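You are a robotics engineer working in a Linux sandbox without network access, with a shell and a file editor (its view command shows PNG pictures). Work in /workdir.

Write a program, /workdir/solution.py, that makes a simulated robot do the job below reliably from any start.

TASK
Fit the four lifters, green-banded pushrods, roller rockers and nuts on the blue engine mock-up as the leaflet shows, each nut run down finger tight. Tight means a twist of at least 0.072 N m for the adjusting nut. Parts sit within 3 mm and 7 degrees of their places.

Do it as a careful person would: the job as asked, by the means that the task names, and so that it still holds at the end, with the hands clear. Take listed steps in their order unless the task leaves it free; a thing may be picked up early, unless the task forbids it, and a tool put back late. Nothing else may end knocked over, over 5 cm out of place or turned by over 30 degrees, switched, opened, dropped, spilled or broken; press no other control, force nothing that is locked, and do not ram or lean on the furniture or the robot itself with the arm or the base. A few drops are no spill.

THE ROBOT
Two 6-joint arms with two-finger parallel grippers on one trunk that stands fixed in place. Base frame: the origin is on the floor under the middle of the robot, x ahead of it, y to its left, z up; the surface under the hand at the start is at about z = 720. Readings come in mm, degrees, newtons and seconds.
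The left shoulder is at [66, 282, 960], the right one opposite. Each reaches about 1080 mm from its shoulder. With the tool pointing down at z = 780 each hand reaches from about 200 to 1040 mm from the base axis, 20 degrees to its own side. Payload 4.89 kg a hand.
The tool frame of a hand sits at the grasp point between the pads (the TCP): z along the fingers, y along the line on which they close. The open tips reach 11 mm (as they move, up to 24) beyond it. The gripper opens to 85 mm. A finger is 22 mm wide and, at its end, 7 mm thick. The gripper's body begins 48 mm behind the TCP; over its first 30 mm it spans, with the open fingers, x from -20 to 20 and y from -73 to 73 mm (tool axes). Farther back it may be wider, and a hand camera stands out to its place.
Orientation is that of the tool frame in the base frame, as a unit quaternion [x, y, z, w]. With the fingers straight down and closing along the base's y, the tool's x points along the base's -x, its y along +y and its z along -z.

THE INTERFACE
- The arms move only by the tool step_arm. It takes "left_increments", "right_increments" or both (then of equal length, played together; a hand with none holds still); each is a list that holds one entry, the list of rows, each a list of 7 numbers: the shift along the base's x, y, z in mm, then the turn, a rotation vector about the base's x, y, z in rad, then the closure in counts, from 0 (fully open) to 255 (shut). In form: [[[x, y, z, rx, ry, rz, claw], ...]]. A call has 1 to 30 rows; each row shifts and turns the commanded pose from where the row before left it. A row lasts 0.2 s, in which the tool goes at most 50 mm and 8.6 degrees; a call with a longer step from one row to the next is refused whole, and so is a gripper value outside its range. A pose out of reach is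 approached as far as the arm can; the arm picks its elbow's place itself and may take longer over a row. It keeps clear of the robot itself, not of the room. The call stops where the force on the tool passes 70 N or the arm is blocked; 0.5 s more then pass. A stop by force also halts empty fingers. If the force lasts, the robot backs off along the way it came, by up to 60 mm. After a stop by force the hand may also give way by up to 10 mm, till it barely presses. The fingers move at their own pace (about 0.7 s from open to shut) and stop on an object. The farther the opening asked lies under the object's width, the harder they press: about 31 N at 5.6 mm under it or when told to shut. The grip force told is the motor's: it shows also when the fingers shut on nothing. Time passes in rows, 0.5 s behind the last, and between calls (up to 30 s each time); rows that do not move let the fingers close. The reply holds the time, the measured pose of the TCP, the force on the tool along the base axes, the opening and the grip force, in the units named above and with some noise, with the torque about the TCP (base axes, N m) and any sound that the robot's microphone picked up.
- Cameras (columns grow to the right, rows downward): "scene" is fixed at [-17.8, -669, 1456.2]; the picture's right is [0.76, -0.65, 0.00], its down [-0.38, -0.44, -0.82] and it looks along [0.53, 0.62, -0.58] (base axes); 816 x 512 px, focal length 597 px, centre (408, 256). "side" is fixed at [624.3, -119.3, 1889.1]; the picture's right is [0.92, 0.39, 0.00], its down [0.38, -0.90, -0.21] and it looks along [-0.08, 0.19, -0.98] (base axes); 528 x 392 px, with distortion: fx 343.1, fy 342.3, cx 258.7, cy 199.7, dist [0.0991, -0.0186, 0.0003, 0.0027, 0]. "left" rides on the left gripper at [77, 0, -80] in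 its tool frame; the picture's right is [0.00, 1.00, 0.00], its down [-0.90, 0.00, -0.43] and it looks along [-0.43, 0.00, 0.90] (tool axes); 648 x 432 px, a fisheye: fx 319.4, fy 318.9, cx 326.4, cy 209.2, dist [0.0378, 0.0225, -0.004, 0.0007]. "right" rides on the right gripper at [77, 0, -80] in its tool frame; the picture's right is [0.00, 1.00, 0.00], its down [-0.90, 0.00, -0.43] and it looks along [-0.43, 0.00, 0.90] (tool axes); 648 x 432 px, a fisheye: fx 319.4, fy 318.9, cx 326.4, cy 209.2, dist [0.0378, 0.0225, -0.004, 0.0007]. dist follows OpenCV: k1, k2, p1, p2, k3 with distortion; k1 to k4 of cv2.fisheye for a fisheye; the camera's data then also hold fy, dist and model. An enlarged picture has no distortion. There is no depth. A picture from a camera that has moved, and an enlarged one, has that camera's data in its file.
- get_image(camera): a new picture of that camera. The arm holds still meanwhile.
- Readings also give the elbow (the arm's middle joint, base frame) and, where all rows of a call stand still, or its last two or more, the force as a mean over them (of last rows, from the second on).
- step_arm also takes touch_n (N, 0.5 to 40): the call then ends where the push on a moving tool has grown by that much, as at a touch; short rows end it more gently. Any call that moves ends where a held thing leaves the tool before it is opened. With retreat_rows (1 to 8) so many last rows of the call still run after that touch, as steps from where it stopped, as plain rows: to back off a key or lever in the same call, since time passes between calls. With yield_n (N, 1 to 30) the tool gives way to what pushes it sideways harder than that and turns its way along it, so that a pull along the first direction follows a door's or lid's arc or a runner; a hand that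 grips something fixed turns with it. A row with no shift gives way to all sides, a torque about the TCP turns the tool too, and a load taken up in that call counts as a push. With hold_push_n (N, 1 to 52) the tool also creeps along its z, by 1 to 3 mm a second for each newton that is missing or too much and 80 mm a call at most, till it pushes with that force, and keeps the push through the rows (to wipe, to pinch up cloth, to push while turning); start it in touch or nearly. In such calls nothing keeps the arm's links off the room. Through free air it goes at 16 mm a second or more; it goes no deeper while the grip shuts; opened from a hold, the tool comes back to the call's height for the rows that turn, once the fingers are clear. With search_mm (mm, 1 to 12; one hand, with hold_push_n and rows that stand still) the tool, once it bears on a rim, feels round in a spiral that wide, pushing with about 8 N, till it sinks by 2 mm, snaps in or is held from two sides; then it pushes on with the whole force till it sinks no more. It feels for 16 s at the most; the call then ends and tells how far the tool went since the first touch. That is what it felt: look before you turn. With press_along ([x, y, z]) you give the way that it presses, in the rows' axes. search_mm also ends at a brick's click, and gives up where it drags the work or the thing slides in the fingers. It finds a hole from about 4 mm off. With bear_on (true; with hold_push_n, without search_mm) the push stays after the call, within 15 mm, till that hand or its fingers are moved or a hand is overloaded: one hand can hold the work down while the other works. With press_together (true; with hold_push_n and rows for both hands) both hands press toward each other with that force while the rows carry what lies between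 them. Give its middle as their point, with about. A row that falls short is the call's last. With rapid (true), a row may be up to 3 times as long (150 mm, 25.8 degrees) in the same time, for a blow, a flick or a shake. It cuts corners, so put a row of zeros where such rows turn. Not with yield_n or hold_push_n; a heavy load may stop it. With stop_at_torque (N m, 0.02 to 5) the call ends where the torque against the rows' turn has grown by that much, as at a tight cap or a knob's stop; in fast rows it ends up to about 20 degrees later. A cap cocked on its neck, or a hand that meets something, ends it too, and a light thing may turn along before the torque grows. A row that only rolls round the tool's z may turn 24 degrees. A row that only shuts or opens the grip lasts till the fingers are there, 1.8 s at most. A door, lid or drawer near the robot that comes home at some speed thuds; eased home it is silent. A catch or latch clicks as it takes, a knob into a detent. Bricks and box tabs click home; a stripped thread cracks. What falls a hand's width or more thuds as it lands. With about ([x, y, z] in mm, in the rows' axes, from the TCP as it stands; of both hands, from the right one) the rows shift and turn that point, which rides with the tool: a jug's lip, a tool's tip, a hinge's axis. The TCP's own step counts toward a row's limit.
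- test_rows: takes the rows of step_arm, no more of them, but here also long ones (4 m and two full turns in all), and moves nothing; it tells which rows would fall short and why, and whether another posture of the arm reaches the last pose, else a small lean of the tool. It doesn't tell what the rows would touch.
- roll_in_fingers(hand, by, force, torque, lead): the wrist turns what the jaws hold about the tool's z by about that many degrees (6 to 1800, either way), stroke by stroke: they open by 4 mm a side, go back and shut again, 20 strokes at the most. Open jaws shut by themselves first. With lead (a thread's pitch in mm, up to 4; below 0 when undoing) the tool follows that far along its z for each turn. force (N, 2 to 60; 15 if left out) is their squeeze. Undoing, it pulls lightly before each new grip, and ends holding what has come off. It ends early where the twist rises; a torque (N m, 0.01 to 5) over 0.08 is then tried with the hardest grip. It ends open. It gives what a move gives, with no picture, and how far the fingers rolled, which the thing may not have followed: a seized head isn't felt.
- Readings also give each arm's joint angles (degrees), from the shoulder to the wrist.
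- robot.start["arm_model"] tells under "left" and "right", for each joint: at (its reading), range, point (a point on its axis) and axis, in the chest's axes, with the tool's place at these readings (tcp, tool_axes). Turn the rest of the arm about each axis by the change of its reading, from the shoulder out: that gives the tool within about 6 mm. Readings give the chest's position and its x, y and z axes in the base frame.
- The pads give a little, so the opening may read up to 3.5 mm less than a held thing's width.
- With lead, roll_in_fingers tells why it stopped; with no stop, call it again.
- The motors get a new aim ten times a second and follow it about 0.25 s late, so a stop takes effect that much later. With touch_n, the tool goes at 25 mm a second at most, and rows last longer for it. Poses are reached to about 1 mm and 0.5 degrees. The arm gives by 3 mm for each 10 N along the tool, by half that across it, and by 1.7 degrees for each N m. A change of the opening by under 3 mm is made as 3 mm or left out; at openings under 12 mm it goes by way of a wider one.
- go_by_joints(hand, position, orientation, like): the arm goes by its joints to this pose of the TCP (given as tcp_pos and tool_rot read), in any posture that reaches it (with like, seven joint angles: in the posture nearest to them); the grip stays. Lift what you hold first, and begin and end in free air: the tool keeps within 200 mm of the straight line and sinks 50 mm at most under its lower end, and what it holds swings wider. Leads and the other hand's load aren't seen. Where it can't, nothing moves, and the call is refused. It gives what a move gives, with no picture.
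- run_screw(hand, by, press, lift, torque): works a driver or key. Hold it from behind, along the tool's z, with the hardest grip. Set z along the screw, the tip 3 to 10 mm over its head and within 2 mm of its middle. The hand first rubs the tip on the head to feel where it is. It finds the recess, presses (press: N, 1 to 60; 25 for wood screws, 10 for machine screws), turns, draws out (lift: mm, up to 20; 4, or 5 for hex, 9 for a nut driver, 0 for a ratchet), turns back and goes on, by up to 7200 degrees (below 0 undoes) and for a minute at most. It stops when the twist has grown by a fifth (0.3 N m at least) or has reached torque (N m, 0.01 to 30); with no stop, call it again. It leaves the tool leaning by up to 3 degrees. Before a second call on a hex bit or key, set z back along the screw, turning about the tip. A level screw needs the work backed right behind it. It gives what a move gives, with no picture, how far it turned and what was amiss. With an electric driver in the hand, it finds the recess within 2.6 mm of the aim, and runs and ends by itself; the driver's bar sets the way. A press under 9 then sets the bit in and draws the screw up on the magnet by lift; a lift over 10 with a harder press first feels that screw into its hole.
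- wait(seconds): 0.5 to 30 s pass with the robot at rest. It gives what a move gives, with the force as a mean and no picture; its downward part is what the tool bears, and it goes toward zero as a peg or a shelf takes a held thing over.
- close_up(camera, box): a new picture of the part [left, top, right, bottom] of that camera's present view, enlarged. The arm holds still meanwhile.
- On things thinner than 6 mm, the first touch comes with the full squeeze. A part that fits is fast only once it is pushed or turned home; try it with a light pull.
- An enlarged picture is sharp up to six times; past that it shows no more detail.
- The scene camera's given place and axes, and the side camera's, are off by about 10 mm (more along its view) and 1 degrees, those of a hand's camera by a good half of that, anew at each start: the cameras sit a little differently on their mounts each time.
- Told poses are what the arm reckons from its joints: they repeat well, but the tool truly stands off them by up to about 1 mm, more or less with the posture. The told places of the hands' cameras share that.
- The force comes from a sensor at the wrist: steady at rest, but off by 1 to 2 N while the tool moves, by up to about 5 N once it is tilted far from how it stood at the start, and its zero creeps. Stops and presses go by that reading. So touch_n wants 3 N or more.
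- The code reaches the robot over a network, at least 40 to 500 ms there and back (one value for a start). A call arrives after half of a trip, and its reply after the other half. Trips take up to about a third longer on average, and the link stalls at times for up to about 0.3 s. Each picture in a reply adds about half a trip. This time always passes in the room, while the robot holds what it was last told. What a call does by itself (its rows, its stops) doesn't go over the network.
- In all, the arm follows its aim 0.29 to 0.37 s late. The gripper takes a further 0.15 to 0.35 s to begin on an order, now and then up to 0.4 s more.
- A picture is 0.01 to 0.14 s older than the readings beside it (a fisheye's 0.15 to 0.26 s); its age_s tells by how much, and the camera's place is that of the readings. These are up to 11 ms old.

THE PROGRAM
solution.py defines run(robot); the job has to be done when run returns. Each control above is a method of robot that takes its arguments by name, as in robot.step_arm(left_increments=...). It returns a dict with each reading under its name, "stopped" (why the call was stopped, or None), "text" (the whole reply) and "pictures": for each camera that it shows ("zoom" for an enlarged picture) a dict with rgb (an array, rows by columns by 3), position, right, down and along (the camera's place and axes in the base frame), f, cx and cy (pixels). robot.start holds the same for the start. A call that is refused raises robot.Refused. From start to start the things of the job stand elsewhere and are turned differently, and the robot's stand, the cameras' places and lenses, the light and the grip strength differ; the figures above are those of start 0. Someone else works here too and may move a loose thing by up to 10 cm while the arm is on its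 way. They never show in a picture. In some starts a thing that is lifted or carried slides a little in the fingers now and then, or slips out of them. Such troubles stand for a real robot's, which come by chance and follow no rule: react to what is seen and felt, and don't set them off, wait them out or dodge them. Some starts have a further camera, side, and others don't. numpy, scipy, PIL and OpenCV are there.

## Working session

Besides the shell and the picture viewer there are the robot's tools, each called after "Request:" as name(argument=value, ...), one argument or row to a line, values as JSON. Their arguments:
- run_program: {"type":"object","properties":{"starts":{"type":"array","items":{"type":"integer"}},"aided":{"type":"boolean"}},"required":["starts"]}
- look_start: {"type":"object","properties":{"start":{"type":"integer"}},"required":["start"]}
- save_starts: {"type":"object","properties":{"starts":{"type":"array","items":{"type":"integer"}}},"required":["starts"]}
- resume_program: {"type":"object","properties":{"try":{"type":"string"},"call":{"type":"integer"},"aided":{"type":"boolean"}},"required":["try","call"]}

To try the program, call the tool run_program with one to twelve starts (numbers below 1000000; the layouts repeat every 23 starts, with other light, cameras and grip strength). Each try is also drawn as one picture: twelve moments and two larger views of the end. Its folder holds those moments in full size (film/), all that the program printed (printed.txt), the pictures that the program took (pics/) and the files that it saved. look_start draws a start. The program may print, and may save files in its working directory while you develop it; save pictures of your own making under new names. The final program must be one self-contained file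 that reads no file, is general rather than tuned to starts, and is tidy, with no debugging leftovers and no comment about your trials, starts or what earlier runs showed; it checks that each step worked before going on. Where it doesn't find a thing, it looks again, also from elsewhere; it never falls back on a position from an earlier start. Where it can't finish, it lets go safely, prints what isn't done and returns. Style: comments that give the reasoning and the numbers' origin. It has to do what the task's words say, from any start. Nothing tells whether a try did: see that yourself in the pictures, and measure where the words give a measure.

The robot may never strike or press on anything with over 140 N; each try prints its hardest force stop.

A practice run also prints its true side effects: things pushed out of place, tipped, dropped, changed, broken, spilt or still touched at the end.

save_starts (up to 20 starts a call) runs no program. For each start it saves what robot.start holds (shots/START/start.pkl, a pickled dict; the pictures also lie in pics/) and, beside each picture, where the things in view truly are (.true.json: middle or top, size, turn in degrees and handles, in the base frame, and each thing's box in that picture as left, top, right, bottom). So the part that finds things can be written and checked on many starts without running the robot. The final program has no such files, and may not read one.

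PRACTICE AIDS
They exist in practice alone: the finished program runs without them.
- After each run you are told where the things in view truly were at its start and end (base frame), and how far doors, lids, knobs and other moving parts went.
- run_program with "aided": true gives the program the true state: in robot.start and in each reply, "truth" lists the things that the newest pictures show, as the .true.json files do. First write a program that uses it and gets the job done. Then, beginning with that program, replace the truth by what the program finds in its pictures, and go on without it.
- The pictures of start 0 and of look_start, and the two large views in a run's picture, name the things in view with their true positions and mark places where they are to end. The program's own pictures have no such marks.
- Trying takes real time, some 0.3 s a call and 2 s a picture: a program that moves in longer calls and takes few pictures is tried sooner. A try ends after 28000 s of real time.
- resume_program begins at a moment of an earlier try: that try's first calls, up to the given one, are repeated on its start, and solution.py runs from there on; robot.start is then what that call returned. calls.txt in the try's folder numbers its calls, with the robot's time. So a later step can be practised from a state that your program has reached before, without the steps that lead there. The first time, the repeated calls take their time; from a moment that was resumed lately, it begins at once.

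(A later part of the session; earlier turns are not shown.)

```bash
cd /workdir && cat src/m_job.py
```

```text
# ------------------------------------------------------------------------------------- the job

DIRECTIONS = np.vstack([Z] + [unit(ring(np.tan(np.radians(lean)), 1, 12)) for lean in (12, 24, 36, 48, 62)])
# Camera places in the engine's frame for the left hand (mirrored for the right), each with a roll.
# Those for calibrating differ widely in roll and tilt: that tells the camera's seat from the
# engine's place. Those for the survey list the middles of the patches of bench that they picture.
ENGINE_EYES = [((-210, 0, 440), 0), ((-90, 160, 490), -60), ((30, 30, 540), -90), ((-40, 0, 540), 0),
               ((-90, -160, 490), 60), ((130, 60, 520), 90)]
BESIDE, BEYOND = [(-70, 270), (130, 270)], [(-50, 470), (130, 470)]
SURVEY_EYES = [((-170, 80, 450), 0, [(-120, 0), (-100, 220)]), ((-90, 270, 420), 0, BESIDE),
               ((30, 440, 400), -60, BESIDE + BEYOND), ((170, 290, 420), 60, BESIDE + BEYOND),
               ((170, 90, 490), 90, [(180, 0), (180, 220)])]


def count_through(items, test):
    """How many items there are up to and including the last one that passes the test."""
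    return max((k + 1 for k, item in enumerate(items) if test(item)), default=0)


class Job:
    """Looks, plans and acts, one part at a time."""

    def __init__(self, robot):
        self.robot, self.scene = robot, None
        self.arms = [Arm(robot, side) for side in ("left", "right")]
        self.holding = None  # the move under way, from the grip until the release
        self.held = None  # meanwhile, the part's frame in the tool's
        self.is_stale = True  # whether the bench has to be surveyed (again)
        self.setbacks = []  # (arm, place) of each part that an arm did not get on with
        self.failed = []  # the tool poses of the grips and releases that went wrong

    def other(self, arm):
        return self.arms[arm is self.arms[0]]

    # ----- getting about

    def planner(self, arm, load=(), but=()):
        other = self.other(arm)
        room = Room(self.scene.solids(but) + arm_solids(other.side, other.angles))
        return Planner(arm.side, room, round(arm.gap), load)

    def go(self, arm, goal, load=(), but=(), midway=None):
        """Takes the hand to a pose, by feel where it is tight. `midway` is called shortly before."""
        planner = self.planner(arm, load, but)
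        out, back = planner.way_out(arm.aim) or [arm.aim], planner.way_out(goal)
        way = back and planner.clearance(goal) > -5 and planner.route(out[-1], back[-1])
        if not way:
            raise Trouble(f"there is no free way for the {arm.side} arm")
        poses = planner.paced(way)
        narrow = count_through(poses, lambda tool: planner.clearance(tool) < 7)
        arm.creep(out[1:] + poses[:narrow], 12)
        high = max(narrow, count_through(poses, lambda tool: not midway or tool[2, 3] > BENCH_Z + 235))
        arm.travel(poses[narrow:high])
        if midway:
            midway()
        arm.travel(poses[high:])
        arm.creep(back[-2::-1], 6)

    def park(self, arm):
        if norm((arm.rest - arm.tool)[:3, 3]) > 10:
            self.go(arm, arm.rest)

    # ----- looking

    def aim_camera(self, arm, point, eyes, roll=None):
        """Takes the camera to the best place in reach among (cost, eye) pairs; tells if it did."""
        options = []
        for (cost, eye), degrees in itertools.product(eyes, range(-180, 180, 30)):
            # The point is put 8 degrees above the picture's middle, away from the fingers.
            camera = aimed(eye, point - eye, (self.scene.engine @ turn(Z, degrees))[:3, 1]) @ turn(X, -8)
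            tool = camera @ inverse(HAND_CAMERA @ arm.mount)
            angles = posture(arm.side, tool, 3)
            if angles is not None:
                effort = 0.2 * norm(angles - arm.angles) if roll is None else 0.5 * abs(degrees - roll)
                options.append((cost + effort, tool))
        if options and not self.holding:
            self.park(self.other(arm))
        planner = self.planner(arm)
        opened = Planner(arm.side, planner.room, 85)
        tools = (tool for _, tool in sorted(options, key=lambda option: option[0]) if opened.clearance(tool, 26) > 25)
        for tool in itertools.islice(tools, 3):
            with contextlib.suppress(Trouble):
                self.go(arm, tool)
                arm.set_gap(85)
                return True
        return False

    def look_from(self, arm, eye, roll, points, width):
        """Pictures of points from about a place, all in the engine's frame; none if out of reach."""
        eye, points = carry(self.scene.engine, eye), carry(self.scene.engine, points)
        wanted, far = unit(unit(eye - points).mean(0)), norm(eye - points).mean()
        middle = eye - far * wanted
        eyes = [(3 * angle(way, wanted), middle + far * way) for way in (wanted, *DIRECTIONS)
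                if angle(way, wanted) < 30]
        return [arm.picture(point, width) for point in points] if self.aim_camera(arm, middle, eyes, roll) else []

    def look_closely(self, arm, things, width, count, along=0 * Z):
        """Pictures of things from well apart, from where little hides them, and maybe along an axis."""
        middle = np.mean([thing.middle for thing in things], 0)
        marks = np.vstack([carry(thing.frame, thing.kind.shape.points[::3]) for thing in things])
        screens, views = self.scene.screens(things), []
        if self.holding:
            screens += placed(self.holding.arm.tool, hand_solids(self.holding.arm.gap))
        covered = np.array([hidden(middle + 400 * way, marks, screens).mean() for way in DIRECTIONS])
        for _ in range(count):
            apart = [min([angle(way, view.eye - middle) for view in views] + [45]) for way in DIRECTIONS]
            eyes = [(250 * (share - abs(way @ along)) - 2.5 * degrees + abs(angle(way, Z) - 26) + far / 5,
                     middle + far * way)
                    for way, share, degrees in zip(DIRECTIONS, covered, apart) for far in (220, 290, 370, 460)
                    if degrees > 10 and share < covered.min() + 0.5]
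            if self.aim_camera(arm, middle, eyes):
                views.append(arm.picture(middle, width))
        return views

    def find_engine(self):
        """Finds the engine roughly by its colour; then each hand measures it and its own camera."""
        cameras = self.robot.start["pictures"]
        frame, area = find_blue_engine([View(picture) for picture in cameras.values()])
        if area < 15000:  # square mm; the block shows about three times that
            for arm in self.arms:
                arm.travel(arm.line(shift(z=max(0, arm.rest[2, 3] - arm.aim[2, 3])) @ arm.aim, 12))
                arm.travel(arm.line(arm.rest, 12))
            frame, area = find_blue_engine([View(self.robot.get_image(camera=name)["pictures"][name])
                                            for name in cameras])
        if area < 8000:
            raise Trouble("the blue engine is not to be seen")
        self.scene = Scene(frame)
        for arm in sorted(self.arms, key=lambda arm: norm((arm.rest - frame)[:3, 3])):
            sign = 1 if arm.side == "left" else -1
            views = [view for (x, y, z), roll in ENGINE_EYES
                     for view in self.look_from(arm, (x, sign * y, z), sign * roll, [(5, 0, 210)], 300)]
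            sightings = [(view, engine_in(view, self.scene.engine)) for view in views]
            sightings = [pair for pair in sightings if pair[1] is not None]
            if len(sightings) >= 3:
                arm.mount, arm.engine = calibrate(sightings)
                self.scene.engine = between(self.able_arms()[0].engine, self.able_arms()[-1].engine, 0.5)
        if not self.able_arms():
            raise Trouble("neither hand's camera could measure the engine")

    def able_arms(self):
        return [arm for arm in self.arms if arm.engine is not None]

    def nearest_arm(self):
        return min(self.able_arms(), key=lambda arm: norm((arm.rest - self.scene.engine)[:3, 3]))

    def inspect(self, arm, kind, stations):
        """Looks at some stations, and sees at all four whether the topmost part sits in its place.

        Whatever is not as expected gets a look of its own before it is believed. Gives the pictures.
        """
        scene = self.scene
        views = self.look_closely(arm, [scene.at(kind, y) for y in stations], 280, 3)
        things = [scene.at(kind, y) for y in STATIONS]
        things += [scene.at(under, y) for under in STEPS[:STEPS.index(kind)][-1:] for y in scene.open_stations(kind)]
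        for thing in things:
            depth = scene.depth_in_seat(thing, views, arm.engine)
            if (depth is None) == (thing in scene.things) or thing.is_tight and depth < kind.run - 2.5:
                closer = self.look_closely(arm, [thing], thing.kind.field, 4)
                if len(closer) > 1:
                    scene.revise(thing, scene.depth_in_seat(thing, closer, arm.engine))
                    self.is_stale |= thing not in scene.things
        return views

    def survey(self, kind):
        """Pictures the engine and the bench round it; while something is missing, also from elsewhere."""
        views = self.inspect(self.nearest_arm(), kind, STATIONS)
        for jitter in (0, 45):
            for sign, (eye, roll, patches) in itertools.product((1, -1), SURVEY_EYES):
                eye = np.multiply(eye, (1, sign, 1)) + Planner.random.normal(0, jitter, 3) * (1, 1, 0)
                for arm in self.able_arms()[::sign]:
                    pictures = self.look_from(arm, eye, sign * roll, [(x, sign * y, 0) for x, y in patches], 330)
                    views += pictures
                    if pictures:
                        break
            self.scene.take_stock(views)
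            if self.scene.is_complete():
                break
        self.is_stale = False

    def glance(self, arm, point, width=450):
        """A picture that bears out that nothing round a point has been moved since it was found."""
        view = arm.picture(point, width)
        moved = self.scene.moved_thing(view)
        if moved:
            raise Trouble(f"a {moved.kind.name} is no longer where it was seen")
        return view

    # ----- deciding

    def grip_planner(self, arm, thing):
        return GripPlanner(self.scene, arm, self.other(arm), thing, self.failed)

    def easiest(self, things):
        """The arm and the part that promise least trouble."""
        def effort(pair):
            arm, thing = pair
            planner = self.grip_planner(arm, thing)
            move, far = planner.direct(), norm(thing.middle - arm.rest[:3, 3])
            setbacks = sum(used is arm and norm(place - thing.middle) < 20 for used, place in self.setbacks)
            return (move.cost if move else far / 100 + (20 if planner.proper_takes() else 30)) + 12 * setbacks

        return min(itertools.product(self.able_arms(), things), key=effort)

    def choose(self, arm, thing):
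        """The best move: to the engine, else to a spot from which it can go there, else into the open."""
        planner, stopgaps = self.grip_planner(arm, thing), []
        move = planner.direct()
        if move:
            return move
        onward = [planner] + [self.grip_planner(other, thing) for other in self.able_arms() if other is not arm]
        for move in itertools.islice(planner.relays(), 40):
            if any(next_planner.direct(move.put.frames[0]) for next_planner in onward):
                return move
            stopgaps.append(move)
        return cheapest(stopgaps) or planner.rescue()

    # ----- handling a part

    def take(self, move):
        """Grips the part and lifts it clear; gives its frame in the tool's."""
        arm, thing, berth, name = move.arm, move.thing, move.take, move.thing.kind.name
        grasp, *_, lifted = [frame @ move.grip.tool for frame in berth.frames]
        arm.set_gap(berth.gap)
        self.go(arm, shift(*berth.away) @ grasp, midway=lambda: self.glance(arm, thing.middle))
        # A last look shows if it is still there, and takes out the arm's error in this posture.
        view = self.glance(arm, carry(grasp, 18 * Z), 170)
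        error, score = thing.kind.shape.offset(view, thing.frame, self.scene.screens([thing]))
        if score > 0.5 and norm(error) > 3:
            raise Trouble(f"the {name} has shifted")
        error *= score > 0.5
        trim = shift(*error[:2], max(error[2], -0.5))
        if arm.feel(shift(*berth.away / 8) @ trim @ grasp):
            raise Trouble(f"the fingers met something on the way to the {name}")
        if arm.feel(trim @ grasp):
            arm.slide(shift(*berth.away / 40) @ arm.aim)
        arm.set_gap(0)
        gap = arm.gap
        if gap < 5 or abs(gap - move.grip.width + 1) > move.grip.slack:  # the pads give a little
            arm.set_gap(berth.gap)
            raise Trouble(f"the fingers shut to {gap:.1f} mm, which is not on the {name}")
        self.holding, self.held = move, inverse(arm.tool) @ shift(*error) @ berth.frames[0]
        arm.creep(arm.line(lifted @ inverse(grasp) @ arm.aim, 4), 15)
        return self.held

    def check_hold(self, move):
        if move.arm.gap < 5:
            raise Trouble(f"the {move.thing.kind.name} has slipped out of the fingers")

    def in_hand(self, move, held, is_doubted):
        """The part's frame in the tool's: it may have slid or swivelled between the pads.

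        The hand's own camera shows if it has, but judges depth too poorly to tell how. For that
        the other hand comes and looks.
        """
        arm, thing, nominal = move.arm, move.thing, inverse(move.grip.tool)
        kind, other = thing.kind, self.other(arm)

        def squared(frame):  # the pads centre the part and set it square to them
            axis = int(abs(nominal[1, 2]) < 0.5) + 1
            was, now = (np.degrees(np.arctan2(f[0, axis], f[2, axis])) for f in (nominal, frame))
            return pose((frame[0, 3], nominal[1, 3], frame[2, 3]), (turn(Y, now - was) @ nominal)[:3, :3])

        thing.frame = arm.tool @ squared(held)
        views = [arm.picture(carry(arm.tool, 15 * Z + held[:3, 3] / 2), kind.field)]
        error, score = max((kind.shape.offset(views[0], thing.frame @ about, ()) for about in kind.turns[:4]),
                           key=lambda pair: pair[1])
        if score > 0.4 and norm(error) < 1.5 and not is_doubted:
            return squared(inverse(arm.tool) @ shift(*error) @ thing.frame)
        for view in self.look_closely(other, [thing], kind.field, 2 * (other in self.able_arms()), arm.tool[:3, 1]):
            view.frame = arm.engine @ inverse(other.engine) @ view.frame  # as the holding arm reckons
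            view.fingers += placed(arm.tool, hand_solids(arm.gap))
            views.append(view)
        self.park(other)
        pads = shift(z=fingertip(move.grip.width) - 6)
        guesses = [arm.tool @ pads @ shift(x, 0, z) @ turn(Y, swivel) @ inverse(pads) @ squared(held) @ about
                   for x, z, swivel in lattice(range(-18, 19, 6), range(-18, 31, 6), [0, -4, 4, -10, 10, -22, 22])
                   for about in kind.turns[:3:2]]
        frame, score = kind.shape.fit(views, guesses, self.scene.screens([thing]), 4, (1, 1, 1, 0.01, 1, 0.01),
                                      arm.tool[:3, :3])
        return squared(inverse(arm.tool) @ frame if score > 0.3 and len(views) > 1 else held)

    def bring(self, move, held):
        """Carries the part to where its way in begins."""
        load = placed(held, move.thing.kind.solids)
        self.go(move.arm, move.put.frames[-1] @ move.grip.tool, load, [move.thing])
        self.check_hold(move)

    def leave(self, move):
        """Lets go and draws the hand back."""
        move.arm.set_gap(max(move.put.gap, move.arm.gap + 5))
        self.holding = None
        move.arm.creep(move.arm.line(shift(*move.put.away) @ move.arm.aim, 4), 12)

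    def set_down(self, move, held):
        self.bring(move, held)
        tool = move.put.frames[0] @ inverse(held)
        if move.arm.feel(shift(z=-4) @ tool):
            move.arm.slide(shift(z=0.5) @ move.arm.aim)
        move.thing.frame = move.arm.tool @ held
        self.leave(move)

    def insert(self, move, held):
        """Lowers the part into its place by feel, and lets go only once it is down."""
        arm, thing, kind = move.arm, move.thing, move.thing.kind
        self.bring(move, held)
        for attempt in range(3):
            held = self.held = self.in_hand(move, held, attempt > 0)
            release, down, *_, above = [frame @ inverse(held) for frame in move.put.frames]
            if min(map(self.planner(arm, but=[thing]).clearance, (release, down, above))) < -2:
                raise Trouble(f"the {kind.name} has slid too far in the fingers")
            arm.creep(arm.line(above, 3), 8)
            arm.trim(shift(z=kind.entry) @ down)
            arm.feel(shift(z=-2 - (arm.aim - down)[2, 3]) @ arm.aim)
            self.check_hold(move)
            for options in [] if kind is GREEN_ROD else [{}, {"search_mm": 5}]:
                if (arm.tool - down)[2, 3] > 4:
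                    arm.press_down(**options)
                    self.check_hold(move)
            if (arm.tool - down)[2, 3] < max(4, kind.entry / 4):
                if kind is GREEN_ROD:
                    arm.travel(arm.line(shift(z=0.5) @ release @ inverse(down) @ arm.aim, 4))
                thing.station = move.station
                self.scene.revise(thing, 0)
                self.leave(move)
                return
            arm.slide(shift(z=(above - arm.aim)[2, 3]) @ arm.aim)
        raise Trouble(f"the {kind.name} did not go down into its place")

    def tighten(self, arm, nut):
        """Runs a nut down from straight above until the twist rises, and tries that twist again."""
        top = arm.engine @ shift(y=nut.station) @ NUT.seat
        # The tips end 2 mm up the hexagon, and so stay 4 mm above the rocker at the end.
        tools = [top @ turn(Z, yaw) @ DOWN @ shift(z=-9 - fingertip(17)) for yaw in range(0, 360, 30)]
        tools = [tool for tool in tools if all(posture(arm.side, tool @ turn(Z, d)) is not None for d in (-70, 0, 70))]
        if not tools:
            raise Trouble("the nut is out of reach from above")
        tool = shift(z=nut.frame[2, 3] - top[2, 3]) @ min(tools, key=lambda tool: abs(posture(arm.side, tool)[5]))
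        self.park(self.other(arm))
        self.go(arm, shift(z=35) @ tool)
        arm.set_gap(27)
        arm.trim(shift(z=16) @ tool)
        if arm.feel(shift(z=-16) @ arm.aim):
            raise Trouble("the fingers met something beside the nut")
        for _ in range(6):
            # 0.12 N m is well over the 0.072 asked for, yet no more than fingers give.
            degrees, is_stopped = arm.roll(by=1200, force=15, torque=0.12, lead=1.06)
            if is_stopped and degrees < 60:
                nut.is_tight = True
                break
        nut.frame = self.scene.engine @ shift(y=nut.station, z=-NUT.run) @ NUT.seat
        arm.slide(shift(z=40) @ arm.aim)
        if not nut.is_tight:
            raise Trouble("the nut did not come tight")

    # ----- the steps of the leaflet

    def fit(self, arm, thing):
        """Fits a part, if need be by way of a better place to take it from."""
        for _ in range(4):
            if not self.scene.measure(thing, self.look_closely(arm, [thing], thing.kind.field, 3)):
                self.scene.mirages.append(thing)
                raise Trouble(f"no {thing.kind.name} is where one was seen")
            self.glance(arm, thing.middle)
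            self.setbacks.append((arm, thing.middle))
            move = self.choose(arm, thing)
            if not move:
                return
            self.failed += [berth.frames[0] @ move.grip.tool for berth in (move.take, move.put)]
            held = self.take(move)
            (self.set_down if move.station is None else self.insert)(move, held)
            del self.failed[-2:], self.setbacks[-1]  # it went well
            if move.station is not None:
                self.inspect(arm, thing.kind, [move.station])
                return
            arm, _ = self.easiest([thing])

    def advance(self, kind):
        """Does the next thing that a step needs."""
        if self.is_stale:
            self.survey(kind)
            return
        slack = [nut for nut in self.scene.fitted(NUT) if not nut.is_tight]
        if slack:
            self.tighten(self.nearest_arm(), slack[0])
            self.inspect(self.nearest_arm(), NUT, [slack[0].station])
        elif self.scene.loose(kind):
            self.fit(*self.easiest(self.scene.loose(kind)))
        else:
            raise Trouble(f"no more {kind.name}s are to be seen")

    def recover(self):
        """Puts back what a hand still holds. After that, nothing is taken to be where it was."""
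        move, self.is_stale = self.holding, True
        if move and move.arm.gap > 5:
            with contextlib.suppress(Trouble):
                self.set_down(move._replace(put=move.take), self.held)
        if self.holding:
            move.arm.set_gap(move.arm.gap + 6)
            self.scene.things.remove(move.thing)
            self.holding = None

    def assemble(self):
        self.find_engine()
        for _ in range(45):
            kind = next((kind for kind in STEPS if self.scene.lacking(kind)), None)
            if kind is None:
                return
            try:
                self.advance(kind)
            except Trouble as trouble:
                print(f"Trying again, as {trouble}.")
                self.recover()


def run(robot):
    job = Job(robot)
    try:
        job.assemble()
    except Trouble as trouble:
        print(f"Not done: {trouble}.")
    for arm in job.arms:
        job.park(arm)
```

```bash
cd /workdir && cat src/k_scene.py src/d_scene.py src/c_body.py
```

```text
# ----------------------------------------------------------------- what is known of the bench

class Thing:
    """A board or a part, where it was last seen. A fitted part also has its station."""

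    def __init__(self, kind, frame, score=1.0, station=None):
        self.kind, self.frame, self.score, self.station = kind, frame, score, station
        self.is_tight = False

    @property
    def middle(self):
        return carry(self.frame, self.kind.middle)

    @property
    def solids(self):
        return placed(self.frame, self.kind.solids)


@functools.cache
def skin(kind):
    return Cloud([(solid.surface(4), 0) for solid in kind.solids])


class Scene:
    """The engine and the things around it."""

    FLOORS = (0, 9, 19, 30)  # the bench, the base plate or peg board, the tray and the stand
    # Where parts are looked for (x, y, floors): round the engine, and then on it.
    PATCHES = [((-200, 330), (-560, 560), FLOORS), ((-90, 110), (-130, 130), (66, 76, 224, 236, 262))]
    LIKELY, SURE = 0.36, 0.55  # the least scores of a part in the survey, and from close by

    def __init__(self, engine):
        self.engine, self.things = engine, []
        self.mirages = []  # things that a closer look did not bear out
        self.doubted = []  # where things seemed to be gone; if the survey finds them there, they stay

    def solids(self, but=()):
        solids = [*ENGINE, *FIXTURES, BENCH]
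        # Till a board is found, all of its span is avoided up to the top of what stands on it.
        solids += [box((-150, 220), np.add(board.ys, (30, -30)), (0, top))
                   for board, top in ((STAND, 185), (PUMP_TRAY, 60)) if not self.loose(board)]
        return (placed(self.engine, solids) + TRUNK
                + [solid for thing in self.things if thing not in but for solid in thing.solids])

    def screens(self, but=()):
        """What hides things, a little shrunk so as not to hide what rests on it."""
        solids = placed(self.engine, [*ENGINE, *FIXTURES[1:5]])
        solids += [solid for thing in self.things if thing not in but for solid in thing.solids]
        return [solid.grown(-0.5) for solid in solids]

    def loose(self, kind):
        return [thing for thing in self.things if thing.kind is kind and thing.station is None]

    def fitted(self, kind):
        return [thing for thing in self.things if thing.kind is kind and thing.station is not None]

    def lacking(self, kind):
        return len(STATIONS) - sum(thing.is_tight or kind is not NUT for thing in self.fitted(kind))

    def is_complete(self):
        """Whether all is accounted for: sixteen parts, two red-banded rods and three boards."""
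        return len(self.things) >= 21

    def at(self, kind, station):
        """The part that is fitted at a station, or else one as it would sit there."""
        return next((thing for thing in self.fitted(kind) if thing.station == station),
                    Thing(kind, self.engine @ shift(y=station) @ kind.seat, station=station))

    def open_stations(self, kind):
        return [y for y in STATIONS if self.at(kind, y) not in self.things]

    def supports(self, but=()):
        """What a part may rest on. The fixtures are left out: their plugs and bolts look like nuts."""
        return Room(placed(self.engine, [*ENGINE, BENCH])
                    + [solid for thing in self.things if thing not in but for solid in thing.solids])

    def footing(self, thing, room):
        """How far a part would have to sink to rest on something; below 0 if it is sunk in."""
        drops = np.arange(-8, 12, 0.5)
        free = [room.clearance(skin(thing.kind), shift(z=-drop) @ thing.frame, 2) > -0.5 for drop in drops]
        return drops[np.flatnonzero(free)[-1]] - 0.25 if any(free) else -np.inf

    def candidates(self, kind, search, groups, but=()):
        """A thing for each group of guesses that leads to a likely fit in a possible place."""
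        room, found = self.supports(but), []
        for frames in groups:
            middle = carry(frames[0], kind.middle)
            if any(norm(thing.middle - middle) < 6 and thing.score > 0.6 for thing in found):
                continue
            marks = carry(frames[0], kind.shape.points[::6])
            views = [view for view in search.views if len(view.shows(marks, search.screens)) > len(marks) / 3]
            if not any(norm(view.eye - views[0].eye) > 20 for view in views):
                continue
            frame, _ = kind.fit(views, frames, search.screens)
            thing = Thing(kind, frame, kind.shape.score(views, frame, search.screens, 1.0))
            if thing.score > self.LIKELY and kind.is_tinted(views, frame, search.screens):
                if -6 < room.clearance(skin(kind), frame) < 10 or abs(self.footing(thing, room)) < 8:
                    found.append(thing)
        return found

    def admit(self, things):
        """Takes in the likeliest of the things, as many as are missing, and none within another."""
        for thing in sorted(things, key=lambda thing: -thing.score):
            parts = [t for t in self.things if isinstance(t.kind, Part)]
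            room = Room(TRUNK + [solid for part in parts for solid in part.solids])
            is_mirage = any(m.kind is thing.kind and norm(m.middle - thing.middle) < 12 for m in self.mirages)
            if (sum(part.kind is thing.kind for part in parts) < 4 and not (is_mirage and thing.score < 0.6)
                    and room.distances(thing.middle[None]).min() > 1.5
                    and room.clearance(skin(thing.kind), thing.frame) > -6):
                self.things.append(thing)

    def take_stock(self, views):
        """Finds all loose things anew. Those known by colour come first, and then hide others."""
        self.things = [t for t in self.things if t.station is not None or isinstance(t.kind, Board)]
        for board in (STAND, PEG_BOARD, PUMP_TRAY):
            frame, score = board.locate(views, self.engine, self.screens(self.things))
            if score > 0.25:
                self.things = [t for t in self.things if t.kind is not board] + [Thing(board, frame, score)]

        def search(patch=self.PATCHES[0]):
            return Search(views, self.screens(), self.engine, *patch)

        holes = [stand.frame @ shift(*hole) for stand in self.loose(STAND) for hole in ROD_HOLES]
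        self.admit([rod for kind in (GREEN_ROD, RED_ROD) for rod in
                    self.candidates(kind, search(), map(kind.in_stand, holes), self.loose(STAND))])
        for patch, kinds in itertools.product(self.PATCHES, ([GREEN_ROD], [ROCKER], [LIFTER, NUT])):
            self.admit([thing for kind in kinds if len(self.loose(kind)) < len(self.open_stations(kind))
                        for thing in self.candidates(kind, search(patch), kind.guesses(search(patch)))])

    def holders(self, thing):
        """The thing itself, and the stand if the thing is in one of its holes."""
        return [thing] + [stand for stand in self.loose(STAND) if abs(thing.frame[2, 2]) > 0.98
                          and Room(stand.solids).clearance(skin(thing.kind), thing.frame) < -8]

    def measure(self, thing, views):
        """Finds a part again in close pictures, wherever near it may be; tells whether it did."""
        x, y, z = carry(inverse(self.engine), thing.middle)
        floors = self.FLOORS if z < 60 else z - np.array([8, 16, 25])
        search = Search(views, self.screens([thing]), self.engine, (x - 70, x + 70), (y - 70, y + 70), floors)
        groups = [[thing.frame], *thing.kind.guesses(search)]
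        found = [other for other in self.candidates(thing.kind, search, groups, self.holders(thing))
                 if other.score > self.SURE]
        if found:
            best = max(found, key=lambda other: other.score - norm(other.middle - thing.middle) / 300)
            thing.frame, thing.score = best.frame, best.score
            drop = self.footing(thing, self.supports([thing]))
            if abs(drop) < 4 and thing.kind is not ROCKER:  # the rocker's solids are too coarse for this
                thing.frame = shift(z=-drop) @ thing.frame
        return bool(found)

    def moved_thing(self, view):
        """A loose thing that the picture ought to show well, and does not; or None."""
        for thing in self.things:
            if thing.station is None and all(norm(thing.middle - place) > 6 for place in self.doubted):
                _, _, distance, _, shown = thing.kind.shape.compare(view, thing.frame[None], self.screens([thing]))
                is_sharp = norm(thing.middle - view.eye) < min(450, view.focal[0])  # a pixel a mm
                play = 7 if isinstance(thing.kind, Rod) else 2.5  # rods sway in their holes
                if is_sharp and shown.mean() > 0.33 and np.mean(distance[shown] < play) < 0.4:
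                    self.doubted.append(thing.middle)
                    return thing
        return None

    def depth_in_seat(self, thing, views, engine):
        """How far a part is screwed down (0 but for nuts), if the pictures show it at its station.

        Otherwise None. The limits are the task's, widened by what the pictures may be off.
        """
        kind = thing.kind
        seat = engine @ shift(y=thing.station) @ kind.seat
        guesses = [shift(z=-depth) @ seat @ about for depth in np.arange(0, kind.run + 1, 3.5)
                   for about in kind.turns[:4]]
        # A rocker's outline tells its roll poorly, and the stud leaves it none.
        frame, score = kind.shape.fit(views, guesses, self.screens([thing]), 3, (1, 1, 1, kind is not ROCKER, 1, 1))
        miss = (frame - seat)[:3, 3]
        depth = np.clip(-miss[2], 0, kind.run)
        lean = turned(frame, seat) if kind is ROCKER else angle(frame[:3, 2], seat[:3, 2])
        is_there = score > (0.3 if kind is ROCKER else 0.47)
        return depth if is_there and norm(miss + depth * Z) < 4.5 and lean < 7.5 else None

    def revise(self, thing, depth):
        """Notes what was seen at a station."""
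        self.things = [other for other in self.things if other is not thing] + [thing] * (depth is not None)
        if depth is not None:
            thing.frame = self.engine @ shift(y=thing.station, z=-depth) @ thing.kind.seat
            thing.is_tight = thing.is_tight and depth > thing.kind.run - 2.5


# ---------------------------------------------------------------------------------- the bench

# The engine's frame lies on the bench under the middle of the row of studs; x runs from the
# lifter bores to the valves. Each station has a bore, a guide fork, a stud and a valve.
STATIONS = (76.0, 34.0, -34.0, -76.0)
BORE_X, BORE_TOP, VALVE_X, STUD_TOP = -53.0, 76.0, 31.0, 276.0
BLUE_BLOCK = [box((-80, -20), (-120, 120), (8, 66)), box((-23, 111), (-119, 119), (8, 150))]
HEAD = box((-22, 100), (-120, 120), (150, 224))
BASE_PLATE = box((-93, 122.5), (-145, 145), (0, 8))
CAMSHAFT = Solid(shift(BORE_X, 0, 31) @ turn(X, 90), (15, 15, 133), True)
ENGINE = [BASE_PLATE, HEAD, CAMSHAFT, *BLUE_BLOCK, box((88, 100), (-120, 120), (224, 234))]
ENGINE += [box((-22, 100), (y - 6, y + 6), (224, 234)) for y in (-114, 114)]
ENGINE += [post(x, y, 7.5, (8, 14)) for x in (-82, 112) for y in (-134, 134)]
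ENGINE += [box((-38, 10), (y - 33, y + 33), (222, 226)) for y in (-55, 55)]
ENGINE += [solid for y in STATIONS for solid in (post(BORE_X, y, 19, (60, BORE_TOP)),
                                                 post(0, y, 9, (225, 236)),
                                                 post(0, y, 5.3, (236, STUD_TOP)),
                                                 post(VALVE_X, y, 15, (215, 261)),
                                                 post(VALVE_X, y, 4, (261, 266)))]
BENCH = box((-172, 530), (-1500, 1500), (-60, 0))


def leaflet(x, ys, z, length):
    """A leaflet that leans back by 27 degrees, with the stand behind it."""
    return box((0, 120), ys, (0, length)).moved(shift(x, 0, z) @ turn(Y, 27))


# What is fixed to the bench like the engine: the wall, the shelf with its sides, three leaflets,
# the oil pump on the right and the ignition tester with its leads on the left.
FIXTURES = [box((500, 900), (-1500, 1500), (0, 1500)),
            box((240, 500), (-231, 231), (168, 187)), leaflet(252, (-205, 205), 187, 305),
            box((249, 500), (-222, -203), (0, 170)), box((249, 500), (203, 222), (0, 170)),
            leaflet(238, (-950, -428), 0, 370), leaflet(245, (505, 1500), 0, 370),
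            box((-20, 150), (-950, -595), (0, 130)), box((-172, 250), (-1500, -595), (0, 60)),
            box((0, 140), (448, 700), (0, 80)), box((-150, 0), (425, 700), (0, 25)),
            box((-140, 200), (650, 1500), (0, 250))]


# ------------------------------------------------------------------------- the robot's own shape

# The left arm as robot.start["arm_model"] gives it; the right arm is its mirror image.
ARM_BASE = np.array([60.0, 420.0, 960.0])
UPPER_ARM, FOREARM, WRIST_OFFSET, WRIST_LINK, HAND_LENGTH = 425.0, 392.0, 134.0, 100.0, 242.0
# The joints' ranges less a reserve. The elbow keeps off the stretched posture and off 158
# degrees, where the links meet; the fifth joint keeps off the wrist's singular postures.
JOINT_LOW = np.array([-160, -88, 14, -55, 22, -173])
JOINT_HIGH = np.array([160, 105, 154, 262, 158, 173])
DOWN = pose(axes=np.diag([-1.0, 1.0, -1.0]))
HAND_CAMERA = aimed((77, 0, -80), (-0.43, 0, 0.903), Y)
TRUNK = [box((-100, 205), (-560, 560), (0, 800))]


def mirrored(side, frame):
    flip = np.diag([1, 1 if side == "left" else -1, 1, 1])
    return flip @ frame @ flip


def posture(side, tool, reserve=0.0):
    """The six joint angles for a tool pose, with the elbow up; None where it is out of reach."""
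    tool = mirrored(side, tool)
    wrist = tool[:3, 3] - HAND_LENGTH * tool[:3, 2] - ARM_BASE
    radius = np.hypot(wrist[0], wrist[1])
    if radius < WRIST_OFFSET + 25:
        return None
    slew = np.arctan2(wrist[1], wrist[0]) + np.arcsin(WRIST_OFFSET / radius)
    axes = spin(-slew * Z) @ tool[:3, :3] @ DOWN[:3, :3]
    pitch, roll = np.arctan2(axes[0, 2], axes[2, 2]), np.arctan2(axes[1, 0], axes[1, 1])
    out = np.sqrt(radius ** 2 - WRIST_OFFSET ** 2) - WRIST_LINK * np.cos(pitch)
    up = wrist[2] + WRIST_LINK * np.sin(pitch)
    bend = (out ** 2 + up ** 2 - UPPER_ARM ** 2 - FOREARM ** 2) / (2 * UPPER_ARM * FOREARM)
    elbow = np.arccos(np.clip(bend, -1, 1))
    shoulder = np.arctan2(out, up) - np.arctan2(FOREARM * np.sin(elbow), UPPER_ARM + FOREARM * bend)
    angles = np.degrees([-slew, shoulder, elbow, shoulder + elbow - pitch,
                         np.arccos(np.clip(axes[1, 2], -1, 1)), roll])
    return angles if np.all((angles > JOINT_LOW + reserve) & (angles < JOINT_HIGH - reserve)) else None


def link_frames(side, angles):
    """The frames of the shoulder, the elbow, the first two wrist joints and the tool."""
    shoulder = pose(ARM_BASE) @ turn(Z, -angles[0]) @ turn(Y, angles[1])
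    elbow = shoulder @ shift(z=UPPER_ARM) @ turn(Y, angles[2])
    first = elbow @ shift(z=FOREARM) @ turn(Y, -angles[3])
    second = first @ shift(WRIST_LINK, -WRIST_OFFSET) @ turn(X, angles[4] - 90)
    tool = second @ turn(Z, angles[5]) @ DOWN @ shift(z=HAND_LENGTH)
    return [mirrored(side, frame) for frame in (shoulder, elbow, first, second, tool)]


def links(side, angles):
    """The arm as capsules: (one end, other end, radius)."""
    shoulder, elbow, first, second, _ = link_frames(side, angles)
    inward = -1 if side == "left" else 1
    spans = [(shoulder, (0, 138, 0), (0, 138, UPPER_ARM), 62),
             (elbow, (0, 138, 0), (0, 0, 0), 62),
             (elbow, (0, 7, 0), (0, 7, FOREARM), 59),
             (first, (0, -10, 0), (0, WRIST_OFFSET, 0), 50),
             (first, (-15, WRIST_OFFSET, 0), (WRIST_LINK, WRIST_OFFSET, 0), 45),
             (second, (0, 0, 20), (0, 0, -30), 40)]
    return [(*carry(frame, np.array([a, b]) * (1, inward, 1)), radius)
            for frame, a, b, radius in spans]


def fingertip(gap):
    """How far the tips reach beyond the TCP: the fingers swing on links 57 mm long."""
    return np.sqrt(57.15 ** 2 - (gap / 2 - 5.2) ** 2) - 32.5


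def bar(a, b, half_width, half_thickness, across=X):
    a, b = np.asarray(a, float), np.asarray(b, float)
    return Solid(aimed((a + b) / 2, b - a, across), (half_width, half_thickness, norm(b - a) / 2))


def hand_solids(gap):
    """The gripper at an opening, in the tool frame; the first four solids are the fingers' ends."""
    tip, pad = fingertip(gap), gap / 2
    crank = 0.58 - np.arcsin((pad - 5.2) / 57.15)
    inner, outer = np.array([0, pad + 7.5, tip - 44.5]), np.array([0, pad + 25.5, tip - 51])
    knuckle = np.array([0, 30.6 + 31.7 * np.cos(crank), -83.5 + 31.7 * np.sin(crank)])
    finger = [box((-11, 11), (pad, pad + 7), (tip - 38, tip)),
              box((-8, 8), (pad + 6, pad + 12.5), (tip - 40, tip - 7)),
              bar(inner, outer, 13.5, 6.5), bar((0, 13.2, -77.5), inner + 5 * Z, 19.5, 6),
              bar(outer, knuckle, 13.5, 7), bar((0, 30.6, -83.5), knuckle, 6, 9),
              *[Solid(pose(pin) @ turn(Y, 90), (7, 7, 13.5), True) for pin in (outer, knuckle)]]
    return [solid.moved(turn(Z, side)) for solid in finger for side in (0, 180)] + [
        box((-19.5, 19.5), (-24, 24), (-66, -48)), box((-19.5, 19.5), (-40, 40), (-104, -66)),
        post(0, 0, 41, (-150, -104)), post(0, 0, 41, (-200, -150)),
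        box((-53, -30), (-18, 18), (-121, -85)), bar((36, 0, -123), (72, 0, -104), 8, 6, Y),
        box((-16, 16), (-5, 18), (-31, -8)).moved(HAND_CAMERA)]
```

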